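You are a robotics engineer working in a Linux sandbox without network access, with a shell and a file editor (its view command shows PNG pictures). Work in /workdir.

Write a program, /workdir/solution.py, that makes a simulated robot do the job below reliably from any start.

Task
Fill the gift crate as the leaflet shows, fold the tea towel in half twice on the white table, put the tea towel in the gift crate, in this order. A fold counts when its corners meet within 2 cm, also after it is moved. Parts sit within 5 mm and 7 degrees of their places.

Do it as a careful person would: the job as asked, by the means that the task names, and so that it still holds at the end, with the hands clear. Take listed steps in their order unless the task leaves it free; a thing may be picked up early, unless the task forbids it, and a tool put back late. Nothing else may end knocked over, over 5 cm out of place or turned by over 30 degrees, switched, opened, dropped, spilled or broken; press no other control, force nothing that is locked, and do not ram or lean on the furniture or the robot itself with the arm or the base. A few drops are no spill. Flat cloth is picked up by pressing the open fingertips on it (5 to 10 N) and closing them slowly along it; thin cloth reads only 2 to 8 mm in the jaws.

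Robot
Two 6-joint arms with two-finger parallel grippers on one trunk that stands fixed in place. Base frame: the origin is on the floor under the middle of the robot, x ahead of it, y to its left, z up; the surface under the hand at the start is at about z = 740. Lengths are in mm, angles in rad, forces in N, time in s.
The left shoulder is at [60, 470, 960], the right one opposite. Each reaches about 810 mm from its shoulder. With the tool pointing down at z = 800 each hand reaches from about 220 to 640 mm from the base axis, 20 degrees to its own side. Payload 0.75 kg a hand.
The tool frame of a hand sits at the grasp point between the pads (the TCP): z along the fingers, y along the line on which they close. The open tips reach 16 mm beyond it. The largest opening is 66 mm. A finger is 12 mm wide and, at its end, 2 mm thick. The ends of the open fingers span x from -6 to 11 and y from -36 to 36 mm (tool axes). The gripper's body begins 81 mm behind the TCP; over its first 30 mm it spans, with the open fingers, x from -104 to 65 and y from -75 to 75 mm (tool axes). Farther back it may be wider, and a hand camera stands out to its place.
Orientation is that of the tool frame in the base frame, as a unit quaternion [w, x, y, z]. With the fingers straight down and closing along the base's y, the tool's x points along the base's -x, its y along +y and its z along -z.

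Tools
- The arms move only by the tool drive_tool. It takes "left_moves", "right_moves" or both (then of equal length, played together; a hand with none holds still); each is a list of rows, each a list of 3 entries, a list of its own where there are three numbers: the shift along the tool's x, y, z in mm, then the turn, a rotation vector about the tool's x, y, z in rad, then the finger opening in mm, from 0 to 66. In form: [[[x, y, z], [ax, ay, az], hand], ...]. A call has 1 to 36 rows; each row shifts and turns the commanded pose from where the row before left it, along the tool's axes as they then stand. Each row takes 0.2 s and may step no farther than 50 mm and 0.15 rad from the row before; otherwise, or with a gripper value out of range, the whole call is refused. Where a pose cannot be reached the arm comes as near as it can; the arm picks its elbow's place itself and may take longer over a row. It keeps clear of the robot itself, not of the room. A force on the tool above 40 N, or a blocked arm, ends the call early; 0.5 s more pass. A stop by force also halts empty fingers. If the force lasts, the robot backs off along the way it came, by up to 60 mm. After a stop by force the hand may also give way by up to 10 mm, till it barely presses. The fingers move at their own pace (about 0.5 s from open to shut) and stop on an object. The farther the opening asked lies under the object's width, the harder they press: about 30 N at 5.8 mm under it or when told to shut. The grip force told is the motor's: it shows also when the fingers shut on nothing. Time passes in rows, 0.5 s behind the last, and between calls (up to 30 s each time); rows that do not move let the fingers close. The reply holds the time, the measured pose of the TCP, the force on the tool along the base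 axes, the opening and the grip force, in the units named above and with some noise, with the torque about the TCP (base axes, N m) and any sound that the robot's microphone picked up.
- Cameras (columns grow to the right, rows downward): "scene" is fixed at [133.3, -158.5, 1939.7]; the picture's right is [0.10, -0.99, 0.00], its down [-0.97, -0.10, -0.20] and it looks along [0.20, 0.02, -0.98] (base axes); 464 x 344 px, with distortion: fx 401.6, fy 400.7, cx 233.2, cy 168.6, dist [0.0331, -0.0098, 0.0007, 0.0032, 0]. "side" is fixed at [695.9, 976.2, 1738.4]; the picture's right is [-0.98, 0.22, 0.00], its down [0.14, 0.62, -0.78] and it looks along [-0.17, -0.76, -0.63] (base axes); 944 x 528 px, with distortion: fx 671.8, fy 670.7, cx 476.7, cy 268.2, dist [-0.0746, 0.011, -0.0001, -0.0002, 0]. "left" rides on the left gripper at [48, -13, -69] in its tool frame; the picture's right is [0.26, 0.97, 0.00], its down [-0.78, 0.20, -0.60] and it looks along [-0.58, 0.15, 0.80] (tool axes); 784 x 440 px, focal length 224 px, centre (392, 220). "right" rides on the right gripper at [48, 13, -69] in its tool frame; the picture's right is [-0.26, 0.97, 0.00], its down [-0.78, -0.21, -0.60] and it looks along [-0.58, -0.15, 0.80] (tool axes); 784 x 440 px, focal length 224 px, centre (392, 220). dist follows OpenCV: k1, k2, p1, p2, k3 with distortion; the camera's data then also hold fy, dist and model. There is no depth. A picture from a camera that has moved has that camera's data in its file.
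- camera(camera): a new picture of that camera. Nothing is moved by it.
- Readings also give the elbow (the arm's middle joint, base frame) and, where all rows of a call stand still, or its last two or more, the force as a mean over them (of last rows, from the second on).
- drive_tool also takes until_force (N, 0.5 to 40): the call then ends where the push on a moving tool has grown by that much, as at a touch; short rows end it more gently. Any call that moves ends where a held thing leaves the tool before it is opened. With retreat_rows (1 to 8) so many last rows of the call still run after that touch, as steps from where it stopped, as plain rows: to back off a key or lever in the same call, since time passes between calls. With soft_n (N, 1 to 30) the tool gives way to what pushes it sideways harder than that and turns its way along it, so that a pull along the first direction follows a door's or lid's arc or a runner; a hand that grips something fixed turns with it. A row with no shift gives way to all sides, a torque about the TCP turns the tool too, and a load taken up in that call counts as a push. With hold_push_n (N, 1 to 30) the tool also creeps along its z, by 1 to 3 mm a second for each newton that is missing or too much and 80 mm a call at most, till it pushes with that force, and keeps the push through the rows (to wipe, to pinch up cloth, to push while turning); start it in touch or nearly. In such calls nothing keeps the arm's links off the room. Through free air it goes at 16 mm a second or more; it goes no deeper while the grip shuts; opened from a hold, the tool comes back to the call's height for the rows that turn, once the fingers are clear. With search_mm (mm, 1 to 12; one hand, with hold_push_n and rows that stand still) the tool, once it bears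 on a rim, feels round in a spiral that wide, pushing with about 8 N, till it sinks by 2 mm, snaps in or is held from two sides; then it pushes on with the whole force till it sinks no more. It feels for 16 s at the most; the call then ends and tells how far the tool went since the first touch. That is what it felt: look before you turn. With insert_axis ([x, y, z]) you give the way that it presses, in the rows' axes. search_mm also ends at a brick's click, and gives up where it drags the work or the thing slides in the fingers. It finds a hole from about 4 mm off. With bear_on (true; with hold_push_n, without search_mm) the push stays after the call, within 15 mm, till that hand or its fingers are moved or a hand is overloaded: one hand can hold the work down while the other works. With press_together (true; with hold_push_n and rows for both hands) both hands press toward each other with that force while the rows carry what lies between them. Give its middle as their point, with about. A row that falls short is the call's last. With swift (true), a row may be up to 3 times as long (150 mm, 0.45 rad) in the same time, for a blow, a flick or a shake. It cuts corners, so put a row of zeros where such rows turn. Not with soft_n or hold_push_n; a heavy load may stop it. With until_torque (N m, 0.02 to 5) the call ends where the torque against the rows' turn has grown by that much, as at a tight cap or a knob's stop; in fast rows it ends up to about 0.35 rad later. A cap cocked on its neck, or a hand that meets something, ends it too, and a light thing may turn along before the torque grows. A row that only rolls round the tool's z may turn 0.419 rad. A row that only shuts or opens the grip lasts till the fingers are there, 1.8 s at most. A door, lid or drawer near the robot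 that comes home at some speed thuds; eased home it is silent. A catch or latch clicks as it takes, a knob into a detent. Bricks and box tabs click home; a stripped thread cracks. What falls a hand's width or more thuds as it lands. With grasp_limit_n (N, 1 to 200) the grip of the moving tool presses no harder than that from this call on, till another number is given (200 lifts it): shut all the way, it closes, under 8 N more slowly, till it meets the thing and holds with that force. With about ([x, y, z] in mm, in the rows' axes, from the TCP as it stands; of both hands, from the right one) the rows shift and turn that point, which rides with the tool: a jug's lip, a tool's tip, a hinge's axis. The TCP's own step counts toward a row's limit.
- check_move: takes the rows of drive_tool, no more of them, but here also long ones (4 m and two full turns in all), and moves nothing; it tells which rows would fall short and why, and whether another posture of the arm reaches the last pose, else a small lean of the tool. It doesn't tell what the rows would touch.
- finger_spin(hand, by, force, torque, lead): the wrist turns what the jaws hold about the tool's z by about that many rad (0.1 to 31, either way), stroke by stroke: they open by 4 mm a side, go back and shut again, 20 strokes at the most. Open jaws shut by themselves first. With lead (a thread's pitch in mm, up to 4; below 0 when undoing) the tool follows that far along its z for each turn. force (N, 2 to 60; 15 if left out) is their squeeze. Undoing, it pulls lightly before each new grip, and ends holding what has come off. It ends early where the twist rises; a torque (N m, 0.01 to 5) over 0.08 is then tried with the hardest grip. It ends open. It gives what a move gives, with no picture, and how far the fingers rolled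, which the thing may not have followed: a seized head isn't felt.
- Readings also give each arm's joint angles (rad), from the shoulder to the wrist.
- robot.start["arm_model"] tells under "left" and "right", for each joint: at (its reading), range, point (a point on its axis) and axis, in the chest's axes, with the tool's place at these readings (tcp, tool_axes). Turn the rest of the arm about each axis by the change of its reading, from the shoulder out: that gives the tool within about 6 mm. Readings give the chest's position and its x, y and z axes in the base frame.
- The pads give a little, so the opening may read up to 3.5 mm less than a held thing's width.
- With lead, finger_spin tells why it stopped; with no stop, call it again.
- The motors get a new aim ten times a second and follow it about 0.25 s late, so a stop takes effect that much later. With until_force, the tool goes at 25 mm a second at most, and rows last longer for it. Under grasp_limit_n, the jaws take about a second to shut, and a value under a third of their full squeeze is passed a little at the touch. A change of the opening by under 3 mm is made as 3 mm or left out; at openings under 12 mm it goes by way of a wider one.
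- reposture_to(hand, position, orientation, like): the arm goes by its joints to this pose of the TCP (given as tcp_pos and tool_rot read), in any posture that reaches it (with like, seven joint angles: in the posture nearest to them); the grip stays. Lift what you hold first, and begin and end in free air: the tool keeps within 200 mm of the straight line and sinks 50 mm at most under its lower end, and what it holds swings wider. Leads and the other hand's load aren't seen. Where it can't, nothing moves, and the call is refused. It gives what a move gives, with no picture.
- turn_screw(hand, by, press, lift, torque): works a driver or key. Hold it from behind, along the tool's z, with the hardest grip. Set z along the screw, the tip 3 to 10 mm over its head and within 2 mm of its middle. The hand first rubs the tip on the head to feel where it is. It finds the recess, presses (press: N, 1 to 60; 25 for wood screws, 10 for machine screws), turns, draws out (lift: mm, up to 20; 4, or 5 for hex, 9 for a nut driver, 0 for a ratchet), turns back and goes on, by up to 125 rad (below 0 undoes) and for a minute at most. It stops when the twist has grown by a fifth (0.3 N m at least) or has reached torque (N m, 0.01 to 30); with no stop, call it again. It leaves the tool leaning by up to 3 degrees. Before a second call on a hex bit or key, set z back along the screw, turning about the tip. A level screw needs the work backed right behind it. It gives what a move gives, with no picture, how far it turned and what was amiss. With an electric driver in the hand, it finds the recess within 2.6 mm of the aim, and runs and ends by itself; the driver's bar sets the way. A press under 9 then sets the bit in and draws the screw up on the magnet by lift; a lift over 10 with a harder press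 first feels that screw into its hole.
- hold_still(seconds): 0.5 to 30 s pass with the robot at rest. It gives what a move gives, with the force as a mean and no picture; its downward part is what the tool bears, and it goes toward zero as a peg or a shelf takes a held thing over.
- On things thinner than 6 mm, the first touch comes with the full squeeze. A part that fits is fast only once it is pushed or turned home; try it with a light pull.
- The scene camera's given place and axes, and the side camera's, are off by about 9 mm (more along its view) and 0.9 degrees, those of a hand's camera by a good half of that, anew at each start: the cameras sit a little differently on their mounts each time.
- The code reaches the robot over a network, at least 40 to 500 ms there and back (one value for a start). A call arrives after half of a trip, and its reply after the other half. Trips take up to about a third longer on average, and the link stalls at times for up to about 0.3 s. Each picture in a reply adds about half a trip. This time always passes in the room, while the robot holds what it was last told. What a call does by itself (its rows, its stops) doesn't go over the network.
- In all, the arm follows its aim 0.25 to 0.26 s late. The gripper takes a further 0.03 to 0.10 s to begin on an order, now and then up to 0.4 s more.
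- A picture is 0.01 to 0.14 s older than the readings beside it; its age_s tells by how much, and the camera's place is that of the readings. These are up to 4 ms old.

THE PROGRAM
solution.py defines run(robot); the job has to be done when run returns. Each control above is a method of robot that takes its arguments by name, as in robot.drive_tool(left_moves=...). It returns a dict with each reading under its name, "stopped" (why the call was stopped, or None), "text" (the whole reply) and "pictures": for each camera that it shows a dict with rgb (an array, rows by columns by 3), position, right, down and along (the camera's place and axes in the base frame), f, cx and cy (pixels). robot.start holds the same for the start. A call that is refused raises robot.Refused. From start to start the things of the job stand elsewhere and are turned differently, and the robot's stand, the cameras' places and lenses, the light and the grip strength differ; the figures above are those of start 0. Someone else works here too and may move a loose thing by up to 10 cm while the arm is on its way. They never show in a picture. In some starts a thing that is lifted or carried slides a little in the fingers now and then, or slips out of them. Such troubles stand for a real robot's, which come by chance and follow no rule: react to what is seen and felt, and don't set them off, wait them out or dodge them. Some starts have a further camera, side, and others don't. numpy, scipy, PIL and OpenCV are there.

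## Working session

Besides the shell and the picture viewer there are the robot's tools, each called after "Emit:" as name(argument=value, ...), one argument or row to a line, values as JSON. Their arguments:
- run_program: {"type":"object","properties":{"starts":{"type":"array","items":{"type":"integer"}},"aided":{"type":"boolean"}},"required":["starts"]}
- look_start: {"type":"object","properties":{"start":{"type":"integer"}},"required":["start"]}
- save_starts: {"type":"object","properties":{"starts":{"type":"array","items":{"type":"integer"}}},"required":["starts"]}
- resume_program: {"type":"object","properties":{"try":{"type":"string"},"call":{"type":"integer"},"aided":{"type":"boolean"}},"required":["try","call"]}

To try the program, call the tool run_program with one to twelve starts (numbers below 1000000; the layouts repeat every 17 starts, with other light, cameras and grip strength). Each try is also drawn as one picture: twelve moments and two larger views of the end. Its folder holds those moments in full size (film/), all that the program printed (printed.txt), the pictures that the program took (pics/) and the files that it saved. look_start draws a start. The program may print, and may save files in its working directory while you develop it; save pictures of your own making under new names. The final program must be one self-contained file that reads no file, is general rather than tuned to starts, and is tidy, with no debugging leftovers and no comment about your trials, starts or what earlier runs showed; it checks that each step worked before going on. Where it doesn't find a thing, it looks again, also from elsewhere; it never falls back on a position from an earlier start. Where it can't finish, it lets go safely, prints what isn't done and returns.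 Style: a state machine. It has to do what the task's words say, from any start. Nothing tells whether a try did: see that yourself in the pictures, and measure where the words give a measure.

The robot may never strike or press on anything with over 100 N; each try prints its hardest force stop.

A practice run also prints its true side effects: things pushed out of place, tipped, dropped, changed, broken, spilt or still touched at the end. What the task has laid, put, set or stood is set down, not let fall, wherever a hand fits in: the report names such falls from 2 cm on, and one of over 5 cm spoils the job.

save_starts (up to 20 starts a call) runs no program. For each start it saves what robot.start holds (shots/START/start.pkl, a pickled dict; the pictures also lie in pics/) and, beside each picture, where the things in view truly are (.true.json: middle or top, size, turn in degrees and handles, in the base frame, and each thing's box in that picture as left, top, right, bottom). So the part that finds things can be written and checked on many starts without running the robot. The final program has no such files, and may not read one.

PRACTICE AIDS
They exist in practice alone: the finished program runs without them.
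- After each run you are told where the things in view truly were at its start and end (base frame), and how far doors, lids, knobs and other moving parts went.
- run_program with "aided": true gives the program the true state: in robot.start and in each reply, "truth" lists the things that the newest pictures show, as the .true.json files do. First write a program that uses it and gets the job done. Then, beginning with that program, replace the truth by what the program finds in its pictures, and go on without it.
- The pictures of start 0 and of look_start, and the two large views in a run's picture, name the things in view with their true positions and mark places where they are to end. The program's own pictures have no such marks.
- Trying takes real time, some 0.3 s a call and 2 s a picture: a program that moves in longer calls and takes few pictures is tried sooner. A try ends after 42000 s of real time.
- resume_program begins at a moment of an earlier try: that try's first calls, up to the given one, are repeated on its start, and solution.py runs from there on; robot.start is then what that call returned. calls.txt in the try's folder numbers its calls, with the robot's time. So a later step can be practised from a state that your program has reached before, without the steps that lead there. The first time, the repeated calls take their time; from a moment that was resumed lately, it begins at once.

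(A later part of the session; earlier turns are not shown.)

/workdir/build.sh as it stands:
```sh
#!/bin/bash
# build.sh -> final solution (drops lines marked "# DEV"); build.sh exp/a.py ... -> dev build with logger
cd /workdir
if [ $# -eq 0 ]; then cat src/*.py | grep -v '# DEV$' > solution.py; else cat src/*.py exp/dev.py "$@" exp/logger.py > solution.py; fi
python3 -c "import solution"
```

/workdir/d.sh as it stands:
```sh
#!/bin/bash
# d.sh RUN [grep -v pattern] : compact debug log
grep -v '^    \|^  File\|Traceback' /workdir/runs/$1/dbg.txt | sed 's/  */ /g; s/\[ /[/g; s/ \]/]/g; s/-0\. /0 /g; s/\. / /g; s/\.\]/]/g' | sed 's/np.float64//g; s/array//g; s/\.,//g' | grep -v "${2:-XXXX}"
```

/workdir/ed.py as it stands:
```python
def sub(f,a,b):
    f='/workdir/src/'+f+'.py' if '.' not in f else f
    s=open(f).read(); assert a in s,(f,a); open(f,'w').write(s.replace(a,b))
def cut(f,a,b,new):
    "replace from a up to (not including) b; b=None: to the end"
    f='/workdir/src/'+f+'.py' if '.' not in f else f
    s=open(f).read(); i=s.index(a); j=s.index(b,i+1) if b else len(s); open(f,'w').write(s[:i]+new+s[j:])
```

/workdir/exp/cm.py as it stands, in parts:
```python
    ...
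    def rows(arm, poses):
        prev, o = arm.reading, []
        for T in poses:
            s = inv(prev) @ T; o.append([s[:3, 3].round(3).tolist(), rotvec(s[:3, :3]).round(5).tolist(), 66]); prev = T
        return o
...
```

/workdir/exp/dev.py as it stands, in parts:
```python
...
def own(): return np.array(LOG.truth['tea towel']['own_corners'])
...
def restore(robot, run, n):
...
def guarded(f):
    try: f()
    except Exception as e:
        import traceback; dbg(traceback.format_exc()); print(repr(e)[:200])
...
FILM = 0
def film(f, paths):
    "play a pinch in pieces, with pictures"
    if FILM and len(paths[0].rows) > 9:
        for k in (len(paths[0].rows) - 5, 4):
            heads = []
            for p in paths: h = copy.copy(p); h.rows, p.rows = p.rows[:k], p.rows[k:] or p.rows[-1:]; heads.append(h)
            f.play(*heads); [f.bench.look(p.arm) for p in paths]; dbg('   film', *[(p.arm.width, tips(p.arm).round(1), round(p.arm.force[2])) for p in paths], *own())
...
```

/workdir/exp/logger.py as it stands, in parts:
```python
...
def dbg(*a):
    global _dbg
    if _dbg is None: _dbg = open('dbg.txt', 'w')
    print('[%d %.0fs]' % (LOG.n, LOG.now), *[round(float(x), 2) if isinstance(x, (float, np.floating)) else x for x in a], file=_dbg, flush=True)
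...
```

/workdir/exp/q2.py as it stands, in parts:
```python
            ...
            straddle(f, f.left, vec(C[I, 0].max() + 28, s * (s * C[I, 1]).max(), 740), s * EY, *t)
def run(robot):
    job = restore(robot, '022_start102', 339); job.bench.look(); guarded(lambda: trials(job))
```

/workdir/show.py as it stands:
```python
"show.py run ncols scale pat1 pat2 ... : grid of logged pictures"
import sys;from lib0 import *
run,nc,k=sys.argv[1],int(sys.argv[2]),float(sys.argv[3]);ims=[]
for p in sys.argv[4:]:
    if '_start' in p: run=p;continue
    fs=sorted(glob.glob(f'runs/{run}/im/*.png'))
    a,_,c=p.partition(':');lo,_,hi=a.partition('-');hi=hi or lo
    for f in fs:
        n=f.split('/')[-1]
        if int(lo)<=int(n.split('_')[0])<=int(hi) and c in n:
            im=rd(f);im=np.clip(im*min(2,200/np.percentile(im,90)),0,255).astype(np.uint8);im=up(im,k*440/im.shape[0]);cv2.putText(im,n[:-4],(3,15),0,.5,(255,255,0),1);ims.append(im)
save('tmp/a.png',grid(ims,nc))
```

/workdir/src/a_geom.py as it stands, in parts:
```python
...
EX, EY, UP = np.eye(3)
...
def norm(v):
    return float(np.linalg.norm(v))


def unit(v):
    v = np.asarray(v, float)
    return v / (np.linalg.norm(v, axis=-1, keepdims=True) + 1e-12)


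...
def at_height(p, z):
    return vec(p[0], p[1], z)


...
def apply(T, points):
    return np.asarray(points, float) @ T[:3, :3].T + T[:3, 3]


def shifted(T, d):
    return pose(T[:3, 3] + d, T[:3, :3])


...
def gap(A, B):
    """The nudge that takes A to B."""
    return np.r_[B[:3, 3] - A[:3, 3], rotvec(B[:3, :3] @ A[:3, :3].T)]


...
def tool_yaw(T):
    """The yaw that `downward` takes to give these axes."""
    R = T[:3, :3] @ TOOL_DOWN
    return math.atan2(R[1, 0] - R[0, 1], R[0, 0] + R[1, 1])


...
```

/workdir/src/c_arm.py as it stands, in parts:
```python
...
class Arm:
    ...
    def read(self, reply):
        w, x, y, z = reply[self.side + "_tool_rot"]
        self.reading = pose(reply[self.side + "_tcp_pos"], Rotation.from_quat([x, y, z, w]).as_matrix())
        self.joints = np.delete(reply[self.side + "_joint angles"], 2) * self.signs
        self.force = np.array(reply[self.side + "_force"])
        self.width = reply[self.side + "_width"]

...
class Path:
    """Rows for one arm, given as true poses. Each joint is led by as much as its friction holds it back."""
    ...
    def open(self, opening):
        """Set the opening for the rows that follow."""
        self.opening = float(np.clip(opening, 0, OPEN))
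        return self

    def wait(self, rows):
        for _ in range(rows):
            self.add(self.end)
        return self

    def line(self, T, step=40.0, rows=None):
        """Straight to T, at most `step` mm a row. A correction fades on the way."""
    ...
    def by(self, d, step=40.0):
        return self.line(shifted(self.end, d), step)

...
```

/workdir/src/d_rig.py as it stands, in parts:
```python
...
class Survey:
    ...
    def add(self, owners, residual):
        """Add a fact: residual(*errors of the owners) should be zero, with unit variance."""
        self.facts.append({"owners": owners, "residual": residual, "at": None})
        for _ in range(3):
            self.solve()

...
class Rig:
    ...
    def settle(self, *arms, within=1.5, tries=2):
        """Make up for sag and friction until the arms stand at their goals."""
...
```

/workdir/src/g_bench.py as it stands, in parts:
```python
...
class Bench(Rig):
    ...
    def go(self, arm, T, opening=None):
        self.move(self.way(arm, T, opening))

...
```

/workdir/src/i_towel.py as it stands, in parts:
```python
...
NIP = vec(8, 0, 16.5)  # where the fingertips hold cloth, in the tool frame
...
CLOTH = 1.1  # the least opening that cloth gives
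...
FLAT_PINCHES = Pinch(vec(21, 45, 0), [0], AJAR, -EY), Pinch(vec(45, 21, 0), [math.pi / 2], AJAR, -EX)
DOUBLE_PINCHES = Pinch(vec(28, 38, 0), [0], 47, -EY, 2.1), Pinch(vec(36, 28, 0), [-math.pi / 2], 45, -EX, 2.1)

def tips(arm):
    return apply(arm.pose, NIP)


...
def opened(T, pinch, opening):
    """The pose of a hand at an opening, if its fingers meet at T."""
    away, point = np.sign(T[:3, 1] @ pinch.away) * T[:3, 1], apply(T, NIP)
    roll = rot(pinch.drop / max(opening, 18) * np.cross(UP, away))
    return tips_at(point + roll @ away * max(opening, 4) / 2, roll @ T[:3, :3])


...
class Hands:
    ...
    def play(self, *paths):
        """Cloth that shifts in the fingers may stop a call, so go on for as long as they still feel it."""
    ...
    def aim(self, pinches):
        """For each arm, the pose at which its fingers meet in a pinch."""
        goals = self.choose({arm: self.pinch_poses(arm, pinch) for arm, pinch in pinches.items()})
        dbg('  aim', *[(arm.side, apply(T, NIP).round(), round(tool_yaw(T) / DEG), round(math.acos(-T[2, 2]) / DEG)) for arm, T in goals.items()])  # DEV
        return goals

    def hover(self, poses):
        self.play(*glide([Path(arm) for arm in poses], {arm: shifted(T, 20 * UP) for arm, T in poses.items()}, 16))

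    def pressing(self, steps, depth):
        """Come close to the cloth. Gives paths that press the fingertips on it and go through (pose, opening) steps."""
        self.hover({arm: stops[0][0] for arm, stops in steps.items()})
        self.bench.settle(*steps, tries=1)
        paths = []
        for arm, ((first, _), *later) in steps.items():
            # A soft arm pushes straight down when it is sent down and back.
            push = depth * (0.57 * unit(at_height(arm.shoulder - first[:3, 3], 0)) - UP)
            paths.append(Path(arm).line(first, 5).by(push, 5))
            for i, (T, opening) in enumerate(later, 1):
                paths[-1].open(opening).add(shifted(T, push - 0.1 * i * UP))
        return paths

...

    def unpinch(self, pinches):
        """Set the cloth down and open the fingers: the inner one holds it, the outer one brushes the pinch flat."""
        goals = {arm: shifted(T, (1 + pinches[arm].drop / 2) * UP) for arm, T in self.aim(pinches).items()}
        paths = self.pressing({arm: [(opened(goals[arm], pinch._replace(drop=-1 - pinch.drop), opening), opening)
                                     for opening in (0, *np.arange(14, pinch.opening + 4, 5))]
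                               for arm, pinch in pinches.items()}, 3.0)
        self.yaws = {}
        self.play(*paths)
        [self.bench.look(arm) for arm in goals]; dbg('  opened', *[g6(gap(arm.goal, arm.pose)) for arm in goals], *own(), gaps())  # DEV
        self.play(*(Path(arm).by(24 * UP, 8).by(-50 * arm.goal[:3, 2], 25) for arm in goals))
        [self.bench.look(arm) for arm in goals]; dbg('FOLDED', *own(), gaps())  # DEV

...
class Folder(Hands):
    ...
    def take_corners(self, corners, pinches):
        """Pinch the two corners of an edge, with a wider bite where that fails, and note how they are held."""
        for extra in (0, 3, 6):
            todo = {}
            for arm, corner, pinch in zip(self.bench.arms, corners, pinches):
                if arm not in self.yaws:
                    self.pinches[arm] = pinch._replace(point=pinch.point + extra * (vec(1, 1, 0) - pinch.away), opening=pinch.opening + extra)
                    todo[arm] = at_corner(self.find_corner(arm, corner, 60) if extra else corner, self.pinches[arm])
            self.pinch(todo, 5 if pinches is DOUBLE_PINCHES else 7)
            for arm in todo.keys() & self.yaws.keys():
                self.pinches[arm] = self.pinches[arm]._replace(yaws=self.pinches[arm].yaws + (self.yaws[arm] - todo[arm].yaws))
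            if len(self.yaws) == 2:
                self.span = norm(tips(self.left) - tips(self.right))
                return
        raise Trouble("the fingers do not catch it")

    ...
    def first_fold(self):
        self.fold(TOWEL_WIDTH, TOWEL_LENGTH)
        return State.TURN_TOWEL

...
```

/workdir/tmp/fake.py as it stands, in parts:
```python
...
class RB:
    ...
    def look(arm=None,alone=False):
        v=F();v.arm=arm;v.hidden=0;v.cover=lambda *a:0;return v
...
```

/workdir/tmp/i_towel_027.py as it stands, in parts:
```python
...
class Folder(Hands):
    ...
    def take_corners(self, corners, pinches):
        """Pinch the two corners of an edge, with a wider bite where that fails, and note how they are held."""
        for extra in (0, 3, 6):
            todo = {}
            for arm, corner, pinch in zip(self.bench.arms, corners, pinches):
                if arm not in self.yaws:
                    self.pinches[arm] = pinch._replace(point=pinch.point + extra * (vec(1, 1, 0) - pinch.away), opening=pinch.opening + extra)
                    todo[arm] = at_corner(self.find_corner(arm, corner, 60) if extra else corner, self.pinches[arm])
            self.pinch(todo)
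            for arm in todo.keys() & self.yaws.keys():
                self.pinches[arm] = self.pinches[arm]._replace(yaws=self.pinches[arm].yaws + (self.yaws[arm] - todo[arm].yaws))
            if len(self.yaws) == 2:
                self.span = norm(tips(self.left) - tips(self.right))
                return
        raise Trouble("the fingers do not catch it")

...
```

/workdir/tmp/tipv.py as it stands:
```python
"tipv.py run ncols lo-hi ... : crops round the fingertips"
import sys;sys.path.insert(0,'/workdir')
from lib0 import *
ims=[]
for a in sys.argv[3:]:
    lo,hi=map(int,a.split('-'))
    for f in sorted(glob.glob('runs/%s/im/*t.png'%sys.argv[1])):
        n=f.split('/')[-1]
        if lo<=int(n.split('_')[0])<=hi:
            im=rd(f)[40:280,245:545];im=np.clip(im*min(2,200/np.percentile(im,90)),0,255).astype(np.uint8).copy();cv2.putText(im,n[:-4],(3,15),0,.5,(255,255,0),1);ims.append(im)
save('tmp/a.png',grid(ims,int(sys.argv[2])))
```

Emit:
resume_program(
  try="022_start102",
  call=339,
  aided=true,
)

```text
start 102: the program ran to its end; ended at 763 s after 82 calls; force stops 0; side effects: none; picture: runs/034_start102/film.png
truly, at the start (base frame, mm): gift crate middle [435.0, -477.0, 760.0], turned 89.0 degrees; crate divider middle [405.0, 265.0, 767.0], turned -156.0 degrees; rhubarb sauce jar middle [480.0, -222.0, 768.0], turned 139.0 degrees; chia jam jar middle [489.0, -75.0, 768.0], turned 174.0 degrees; maple syrup jar middle [676.0, -356.0, 768.0], turned -68.0 degrees; chutney jar middle [568.0, -186.0, 768.0], turned 53.0 degrees; jam spoon middle [516.0, 164.0, 804.0], turned -68.0 degrees; syrup dipper middle [537.0, 112.0, 800.0], turned -68.0 degrees; tea towel middle [377.0, 31.0, 761.0], its own corners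 [[489.0, 39.0, 741.0], [388.0, 41.0, 741.0], [265.0, -34.0, 741.0], [336.0, 56.0, 791.0]], 18% lying open; white table top [530.0, -100.0, 740.0], turned 90.0 degrees; gift crate top [465.0, -477.0, 746.0], turned -91.0 degrees; slotted block middle [405.0, 265.0, 749.0], turned -66.0 degrees
truly, at the end (base frame, mm): gift crate middle [434.0, -483.0, 760.0], turned 90.0 degrees; crate divider middle [366.0, -484.0, 767.0], turned 90.0 degrees; rhubarb sauce jar middle [334.0, -550.0, 774.0], turned 112.0 degrees; chia jam jar middle [333.0, -496.0, 774.0], turned -5.0 degrees; maple syrup jar middle [335.0, -441.0, 774.0], turned 143.0 degrees; chutney jar middle [335.0, -385.0, 774.0], turned -21.0 degrees; jam spoon middle [347.0, -590.0, 798.0], turned 90.0 degrees; syrup dipper middle [318.0, -590.0, 795.0], turned -138.0 degrees; tea towel middle [457.0, -509.0, 754.0], its own corners [[401.0, -419.0, 747.0], [382.0, -426.0, 747.0], [421.0, -393.0, 749.0], [394.0, -414.0, 749.0]], 25% lying open; white table top [530.0, -100.0, 740.0], turned 90.0 degrees; gift crate top [464.0, -483.0, 746.0], turned -90.0 degrees
truly, parts that move: light switch rocker turns from -7 (shut) to 7 (open) degrees: 7 at the start, 7 to 7 on the way, 7 at the end
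began 06:36:37
The crate is filled, and the folded towel lies in it.
ended 06:54:57 real 1099 cpu 9 sim 763.0
```

```bash
cd /workdir; R=$(ls runs | tail -1); echo $R; ./d.sh $R ' off \|route' | tail -n +8 | cut -c1-170; python3 show.py $R 5 0.55 26-400 && echo drawn
```

```text
034_start102
[13 638s] FOLDED [250 -101 741] [277 193 744] [272 187 743] [253 -102 744] [4, 7, 295, 289, 288, 295]
[15 642s] sides [213.74114990234375, 304.7948913574219]
[15 642s] == TURN_TOWEL
[17 645s] corner right True [251 -102] 37 5 true [-1 1 1]
[19 648s] corner right True [461 -120] 131 2 true [-208 18 4]
[20 651s] aim ('left', ([282 -66 744]), -16, 21) ('right', ([436 -82 743]), -5, 7)
[25 661s] pressed (7.6, ([0 -4 0]), 1) (8.4, ([1 -4 -0]), 8) [260 -70 741] [281 186 744] [276 179 742] [267 -71 742]
[28 664s] lifted [2.8, 3.6] [262 -62 768] [281 186 744] [276 179 742] [271 -64 773]
[29 668s] drew [2.8, 3.4] [280 9 1069] [429 -8 1070] | [260 12 1064] [267 23 799] [257 13 811] [268 11 1069]
[30 670s] drew [2.8, 3.4] [294 43 1069] [418 -43 1070] | [278 55 1065] [282 56 797] [275 68 812] [284 49 1070]
[31 671s] drew [2.8, 3.4] [321 68 1069] [391 -69 1070] | [312 85 1065] [317 86 798] [313 97 812] [314 77 1070]
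[32 673s] drew [2.8, 3.4] [355 75 1070] [355 -78 1070] | [354 93 1068] [360 95 799] [358 108 815] [352 85 1071]
[35 673s] == SECOND_FOLD
[36 676s] drew [2.8, 3.4] [257 96 1061] [256 -55 1061] | [257 115 1058] [235 120 791] [235 132 807] [254 107 1062]
[37 679s] drew [2.8, 3.4] [180 96 1056] [179 -56 1055] | [180 115 1052] [186 118 784] [182 131 800] [178 108 1056]
[38 680s] drew [2.8, 3.4] [180 96 970] [179 -54 970] | [180 115 967] [189 113 698] [192 129 714] [178 107 971]
[39 685s] drew [2.8, 3.4] [475 97 855] [475 -55 855] | [474 114 854] [274 127 741] [296 144 744] [472 105 857]
[40 685s] laid 216.0 107.6 -14.0
[40 685s] corner None True [274 128] -40 11 true [0 -1 1]
[40 685s] corner None True [276 -67] 48 7 true [-2 194 1]
[41 688s] drew [2.8, 3.4] [367 104 802] [367 -40 803] | [367 122 802] [273 127 741] [295 144 745] [365 114 805]
[41 688s] aim ('left', ([330 101 744]), -101, 28) ('right', ([329 -38 743]), -89, 7)
[43 691s] corner left False [273 130] -40 10 true [0 -3 1]
[44 691s] corner right False [269 -69] 50 0 true [64 178 31]
[44 691s] aim ('left', ([306 101 744]), -101, 28) ('right', ([305 -38 743]), -89, 7)
[49 697s] opened [5.8 -3.3 3.3 -0.6 -0.4 0.4] [3.7 1.9 2.8 0.2 -0.4 -0.2] [306 121 745] [278 128 741] [304 145 743] [293 120 744] [13, 31, 29, 27, 24, 17]
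[52 700s] FOLDED [304 122 746] [278 128 741] [303 145 743] [291 120 744] [13, 30, 27, 27, 23, 15]
[54 704s] sides [155.4656982421875, 213.6683349609375]
[54 704s] == STOW
[56 708s] aim ('right', ([351 -47 745]), 1, 7)
[60 716s] pressed (2.8, ([4 -4 -1]), 11) [297 122 746] [273 126 741] [297 143 743] [287 119 744]
[62 719s] lifted [2.8] [296 123 746] [272 127 741] [297 144 743] [286 120 744]
[63 725s] drew [2.8] [470 -323 813] | [393 -187 746] [369 -187 741] [390 -166 743] [383 -191 744]
[66 734s] drew [2.8] [472 -579 807] | [393 -423 750] [384 -425 747] [413 -397 750] [389 -422 748]
[69 736s] drew [2.8] [473 -557 768] | [393 -423 750] [384 -424 747] [413 -397 750] [388 -422 748]
[71 736s] LOW [60 47 10] [59 56 7] [85 27 10] [61 52 8] [5, 39, 9, 35, 32, 4]
[72 743s] drew [2.8] [468 -312 1033] | [412 -314 845] [399 -318 847] [431 -311 815] [407 -314 847]
[75 753s] drew [2.8] [474 -556 769] | [401 -419 747] [382 -426 747] [421 -392 749] [394 -414 749]
[79 757s] STOWED [63 39 7] [57 58 7] [89 19 9] [69 46 9] [8, 51, 20, 34, 32, 17]
[79 757s] == INSPECT
[81 761s] inspect 3034 [-126.22 -112.96 20] [84.28 58.9 20] [([-1 0 0 0 0]), ([0.8, 1 , -0.5, 22 , 0]), ([0.2, 2 , -0.5, 85 , 0]), ([0.8, 0 , -0.5, 53 , 0]), ([1.8, 0 , -
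[81 761s] == RETURN_BLOCK
drawn
```

View /workdir/tmp/a.png

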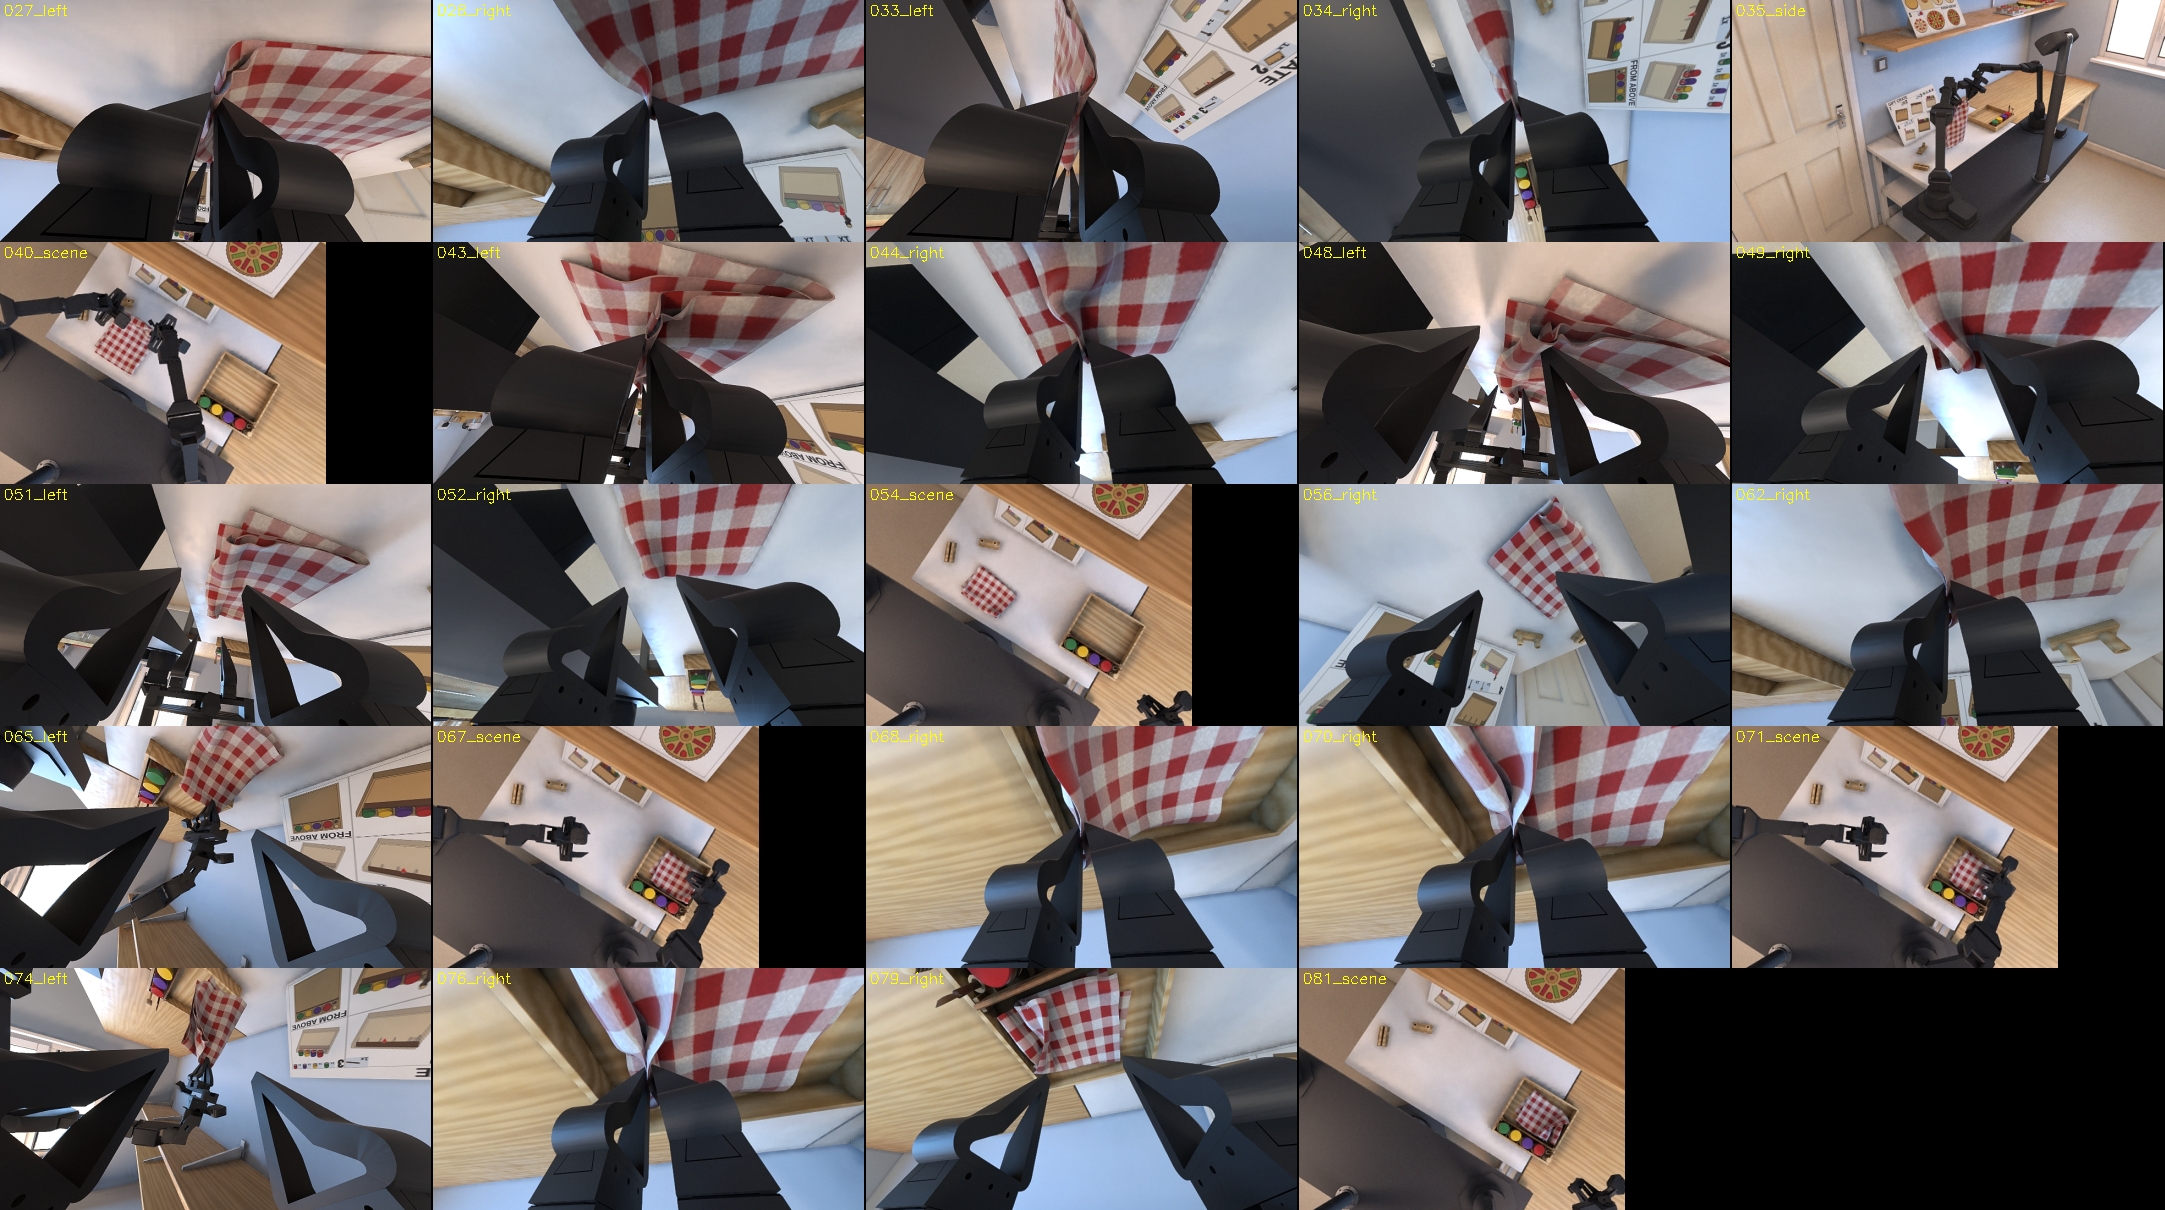

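```bash
cd /workdir; python3 - <<'E'
from ed import *
T='i_towel'
cut(T,"    def pressing(self","    def unpinch(",'''    def pressing(self, steps, force):
        """Come close to the cloth. Gives paths that press the fingertips on it and go through (pose, opening) steps."""
        self.hover({arm: stops[0][0] for arm, stops in steps.items()})
        self.bench.settle(*steps, tries=1)
        paths = []
        for arm, ((first, _), *later) in steps.items():
            # A soft arm pushes straight down when it is sent down and back. It is softer the farther it reaches,
            # and digs in when it slides outward.
            back, slide = at_height(arm.shoulder - first[:3, 3], 0), gap(first, later[-1][0])[:3]
            depth = force * (norm(back) / 480) ** 2 * (1 + 0.5 * unit(back) @ slide / max(norm(slide), 5))
            push = max(depth, 3) * (0.57 * unit(back) - UP)
            paths.append(Path(arm).line(first, 5).by(push, 5))
            for i, (T, opening) in enumerate(later, 1):
                paths[-1].open(opening).add(shifted(T, push - 0.1 * i * UP))
        return paths

    def pinch(self, pinches, force=9.0):
        """Pinch the cloth up. The hands that catch it are noted in `yaws`."""
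        goals = self.aim(pinches)
        steps = {arm: [(opened(goals[arm], pinch, opening), opening) for opening in (*np.arange(pinch.opening, 13, -4), 0)]
                 for arm, pinch in pinches.items()}
        for arm, ((T, opening), *_) in reversed(steps.items()):
            self.bench.go(arm, shifted(T, 55 * UP), opening)
        paths = self.pressing(steps, force)
        with contextlib.suppress(Trouble):  # thick cloth may push back too hard
            film(self, paths)  # DEV
            self.play(*paths)
        self.play(*(Path(arm).open(0).wait(1) for arm in goals if arm.width > 4))
        dbg('  pressed', *[(arm.width, (tips(arm) - apply(T, NIP)).round(), round(arm.force[2])) for arm, T in goals.items()], *own())  # DEV
        self.play(*(Path(arm).line(T, 10).by(30 * UP, 10) for arm, T in goals.items()))
        self.yaws.update({arm: tool_yaw(T) for arm, T in goals.items() if arm.width > CLOTH})
        [self.bench.look(arm) for arm in goals]; dbg('  lifted', [arm.width for arm in goals], *own())  # DEV

''')
sub(T,"self.pinch(todo, 5 if pinches is DOUBLE_PINCHES else 7)","self.pinch(todo)")
sub(T,"47, -EY, 2.1)","47, -EY, 1.6)")
open('exp/q3.py','w').write('''
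def run(robot):
    global FILM
    job = restore(robot, '022_start102', 339); f = job.folder; job.bench.look()
    f.first_fold(); FILM = 1
    guarded(f.turn_towel)
''')
s=open('exp/dev.py').read()
s=s.replace("for k in (len(paths[0].rows) - 5, 4):\n            heads = []\n            for p in paths: h = copy.copy(p); h.rows, p.rows = p.rows[:k], p.rows[k:] or p.rows[-1:]","for k in (-5, -2):\n            heads = []\n            for p in paths: h = copy.copy(p); h.rows, p.rows = p.rows[:k], p.rows[k:]")
open('exp/dev.py','w').write(s)
E
grep -n -A6 "^def film" exp/dev.py | cut -c1-150; ./build.sh exp/q3.py
```

```text
76:def film(f, paths):
77-    "play a pinch in pieces, with pictures"
78-    if FILM and len(paths[0].rows) > 9:
79-        for k in (-5, -2):
80-            heads = []
81-            for p in paths: h = copy.copy(p); h.rows, p.rows = p.rows[:k], p.rows[k:]; heads.append(h)
82-            f.play(*heads); [f.bench.look(p.arm) for p in paths]; dbg('   film', *[(p.arm.width, tips(p.arm).round(1), round(p.arm.force[2])) for p
```

Emit:
resume_program(
  try="022_start102",
  call=339,
  aided=true,
)

```text
start 102: the program ran to its end; ended at 678 s after 39 calls; force stops 0; side effects: tea towel is still touched; picture: runs/035_start102/film.png
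truly, at the start (base frame, mm): gift crate middle [435.0, -477.0, 760.0], turned 89.0 degrees; crate divider middle [405.0, 265.0, 767.0], turned -156.0 degrees; rhubarb sauce jar middle [480.0, -222.0, 768.0], turned 139.0 degrees; chia jam jar middle [489.0, -75.0, 768.0], turned 174.0 degrees; maple syrup jar middle [676.0, -356.0, 768.0], turned -68.0 degrees; chutney jar middle [568.0, -186.0, 768.0], turned 53.0 degrees; jam spoon middle [516.0, 164.0, 804.0], turned -68.0 degrees; syrup dipper middle [537.0, 112.0, 800.0], turned -68.0 degrees; tea towel middle [377.0, 31.0, 761.0], its own corners [[489.0, 39.0, 741.0], [388.0, 41.0, 741.0], [265.0, -34.0, 741.0], [336.0, 56.0, 791.0]], 18% lying open; white table top [530.0, -100.0, 740.0], turned 90.0 degrees; gift crate top [465.0, -477.0, 746.0], turned -91.0 degrees; slotted block middle [405.0, 265.0, 749.0], turned -66.0 degrees
truly, at the end (base frame, mm): gift crate middle [434.0, -483.0, 760.0], turned 90.0 degrees; crate divider middle [366.0, -484.0, 767.0], turned 90.0 degrees; rhubarb sauce jar middle [334.0, -550.0, 774.0], turned 112.0 degrees; chia jam jar middle [333.0, -496.0, 774.0], turned -5.0 degrees; maple syrup jar middle [335.0, -441.0, 774.0], turned 143.0 degrees; chutney jar middle [335.0, -385.0, 774.0], turned -21.0 degrees; jam spoon middle [347.0, -590.0, 798.0], turned 90.0 degrees; syrup dipper middle [318.0, -590.0, 795.0], turned -138.0 degrees; tea towel middle [357.0, -82.0, 899.0], its own corners [[406.0, -111.0, 877.0], [318.0, -39.0, 741.0], [301.0, -44.0, 749.0], [345.0, -40.0, 914.0]], 12% lying open; white table top [530.0, -100.0, 740.0], turned 90.0 degrees; gift crate top [464.0, -483.0, 746.0], turned -90.0 degrees; spoon holder middle [527.0, 139.0,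 760.0], turned -69.0 degrees; slotted block middle [405.0, 265.0, 749.0], turned -65.0 degrees
truly, parts that move: light switch rocker turns from -7 (shut) to 7 (open) degrees: 7 at the start, 7 to 7 on the way, 7 at the end
began 07:00:09
Trouble('it has left the fingers')
ended 07:04:49 real 280 cpu 3 sim 678.0
```

```bash
cd /workdir; R=$(ls runs | tail -1); echo $R; ./d.sh $R ' off \|route' | tail -n +7 | cut -c1-170; python3 tmp/tipv.py $R 6 21-400 && echo drawn
```

```text
035_start102
[13 638s] FOLDED [251 -99 741] [275 193 743] [271 187 743] [255 -102 744] [5, 7, 292, 289, 286, 295]
[15 642s] sides [212.2109375, 304.0941467285156]
[17 645s] corner right True [252 -103] 38 7 true [-1 4 1]
[19 648s] corner right True [462 -117] 133 2 true [-207 15 4]
[20 651s] aim ('left', ([283 -67 744]), -15, 21) ('right', ([437 -80 743]), -4, 7)
[27 661s] film (29.8, ([278.9, -82.1, 743.9]), 8) (34.8, ([435.8, -103.5, 742.5]), 21) [254 -96 743] [279 189 744] [275 182 743] [261 -95 745]
[30 663s] film (16.8, ([280.1, -78.1, 743.4]), 17) (21.0, ([437.8, -96.2, 742.5]), 6) [258 -85 741] [280 188 744] [276 181 743] [265 -85 746]
[32 666s] pressed (8.0, ([-1 -4 0]), 9) (10.0, ([2 -5 -1]), 10) [260 -73 742] [280 188 744] [276 181 743] [268 -72 746]
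[35 668s] lifted [8.0, 10.0] [263 -67 768] [280 189 744] [276 182 743] [269 -67 774]
[36 672s] drew [8.0, 9.6] [280 8 1068] [434 -7 1071] | [435 -52 889] [375 -1 748] [250 37 811] [266 7 1068]
[37 674s] drew [8.0, 9.8] [293 43 1070] [421 -42 1071] | [387 -86 888] [365 -26 744] [268 75 816] [279 48 1071]
[38 676s] drew [7.8, 9.6] [321 68 1069] [395 -69 1071] | [339 -107 884] [347 -33 741] [316 113 817] [311 77 1071]
[39 678s] STOP stopped in row 4 (left hand): the held thing left the tool; the commanded pose is now the measured one
<run_path>.Trouble: it has left the fingers

drawn
```

View /workdir/tmp/a.png

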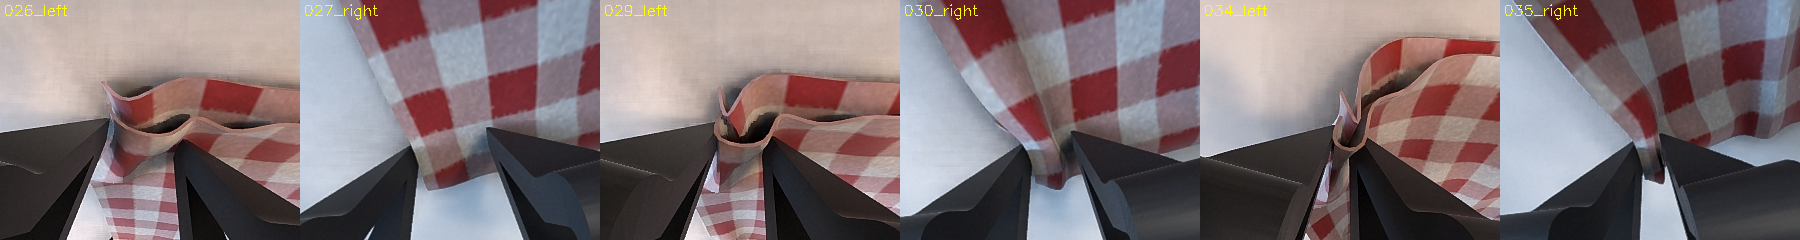

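```bash
cd /workdir; wc -l src/*.py; cat build.sh
```

```text
   177 src/a_geom.py
   240 src/b_view.py
   215 src/c_arm.py
   208 src/d_rig.py
   231 src/e_models.py
   182 src/f_plan.py
   265 src/g_bench.py
   366 src/h_fill.py
   563 src/i_towel.py
   122 src/j_job.py
  2569 total
#!/bin/bash
# build.sh -> final solution (drops lines marked "# DEV"); build.sh exp/a.py ... -> dev build with logger
cd /workdir
if [ $# -eq 0 ]; then cat src/*.py | grep -v '# DEV$' > solution.py; else cat src/*.py exp/dev.py "$@" exp/logger.py > solution.py; fi
python3 -c "import solution"
```

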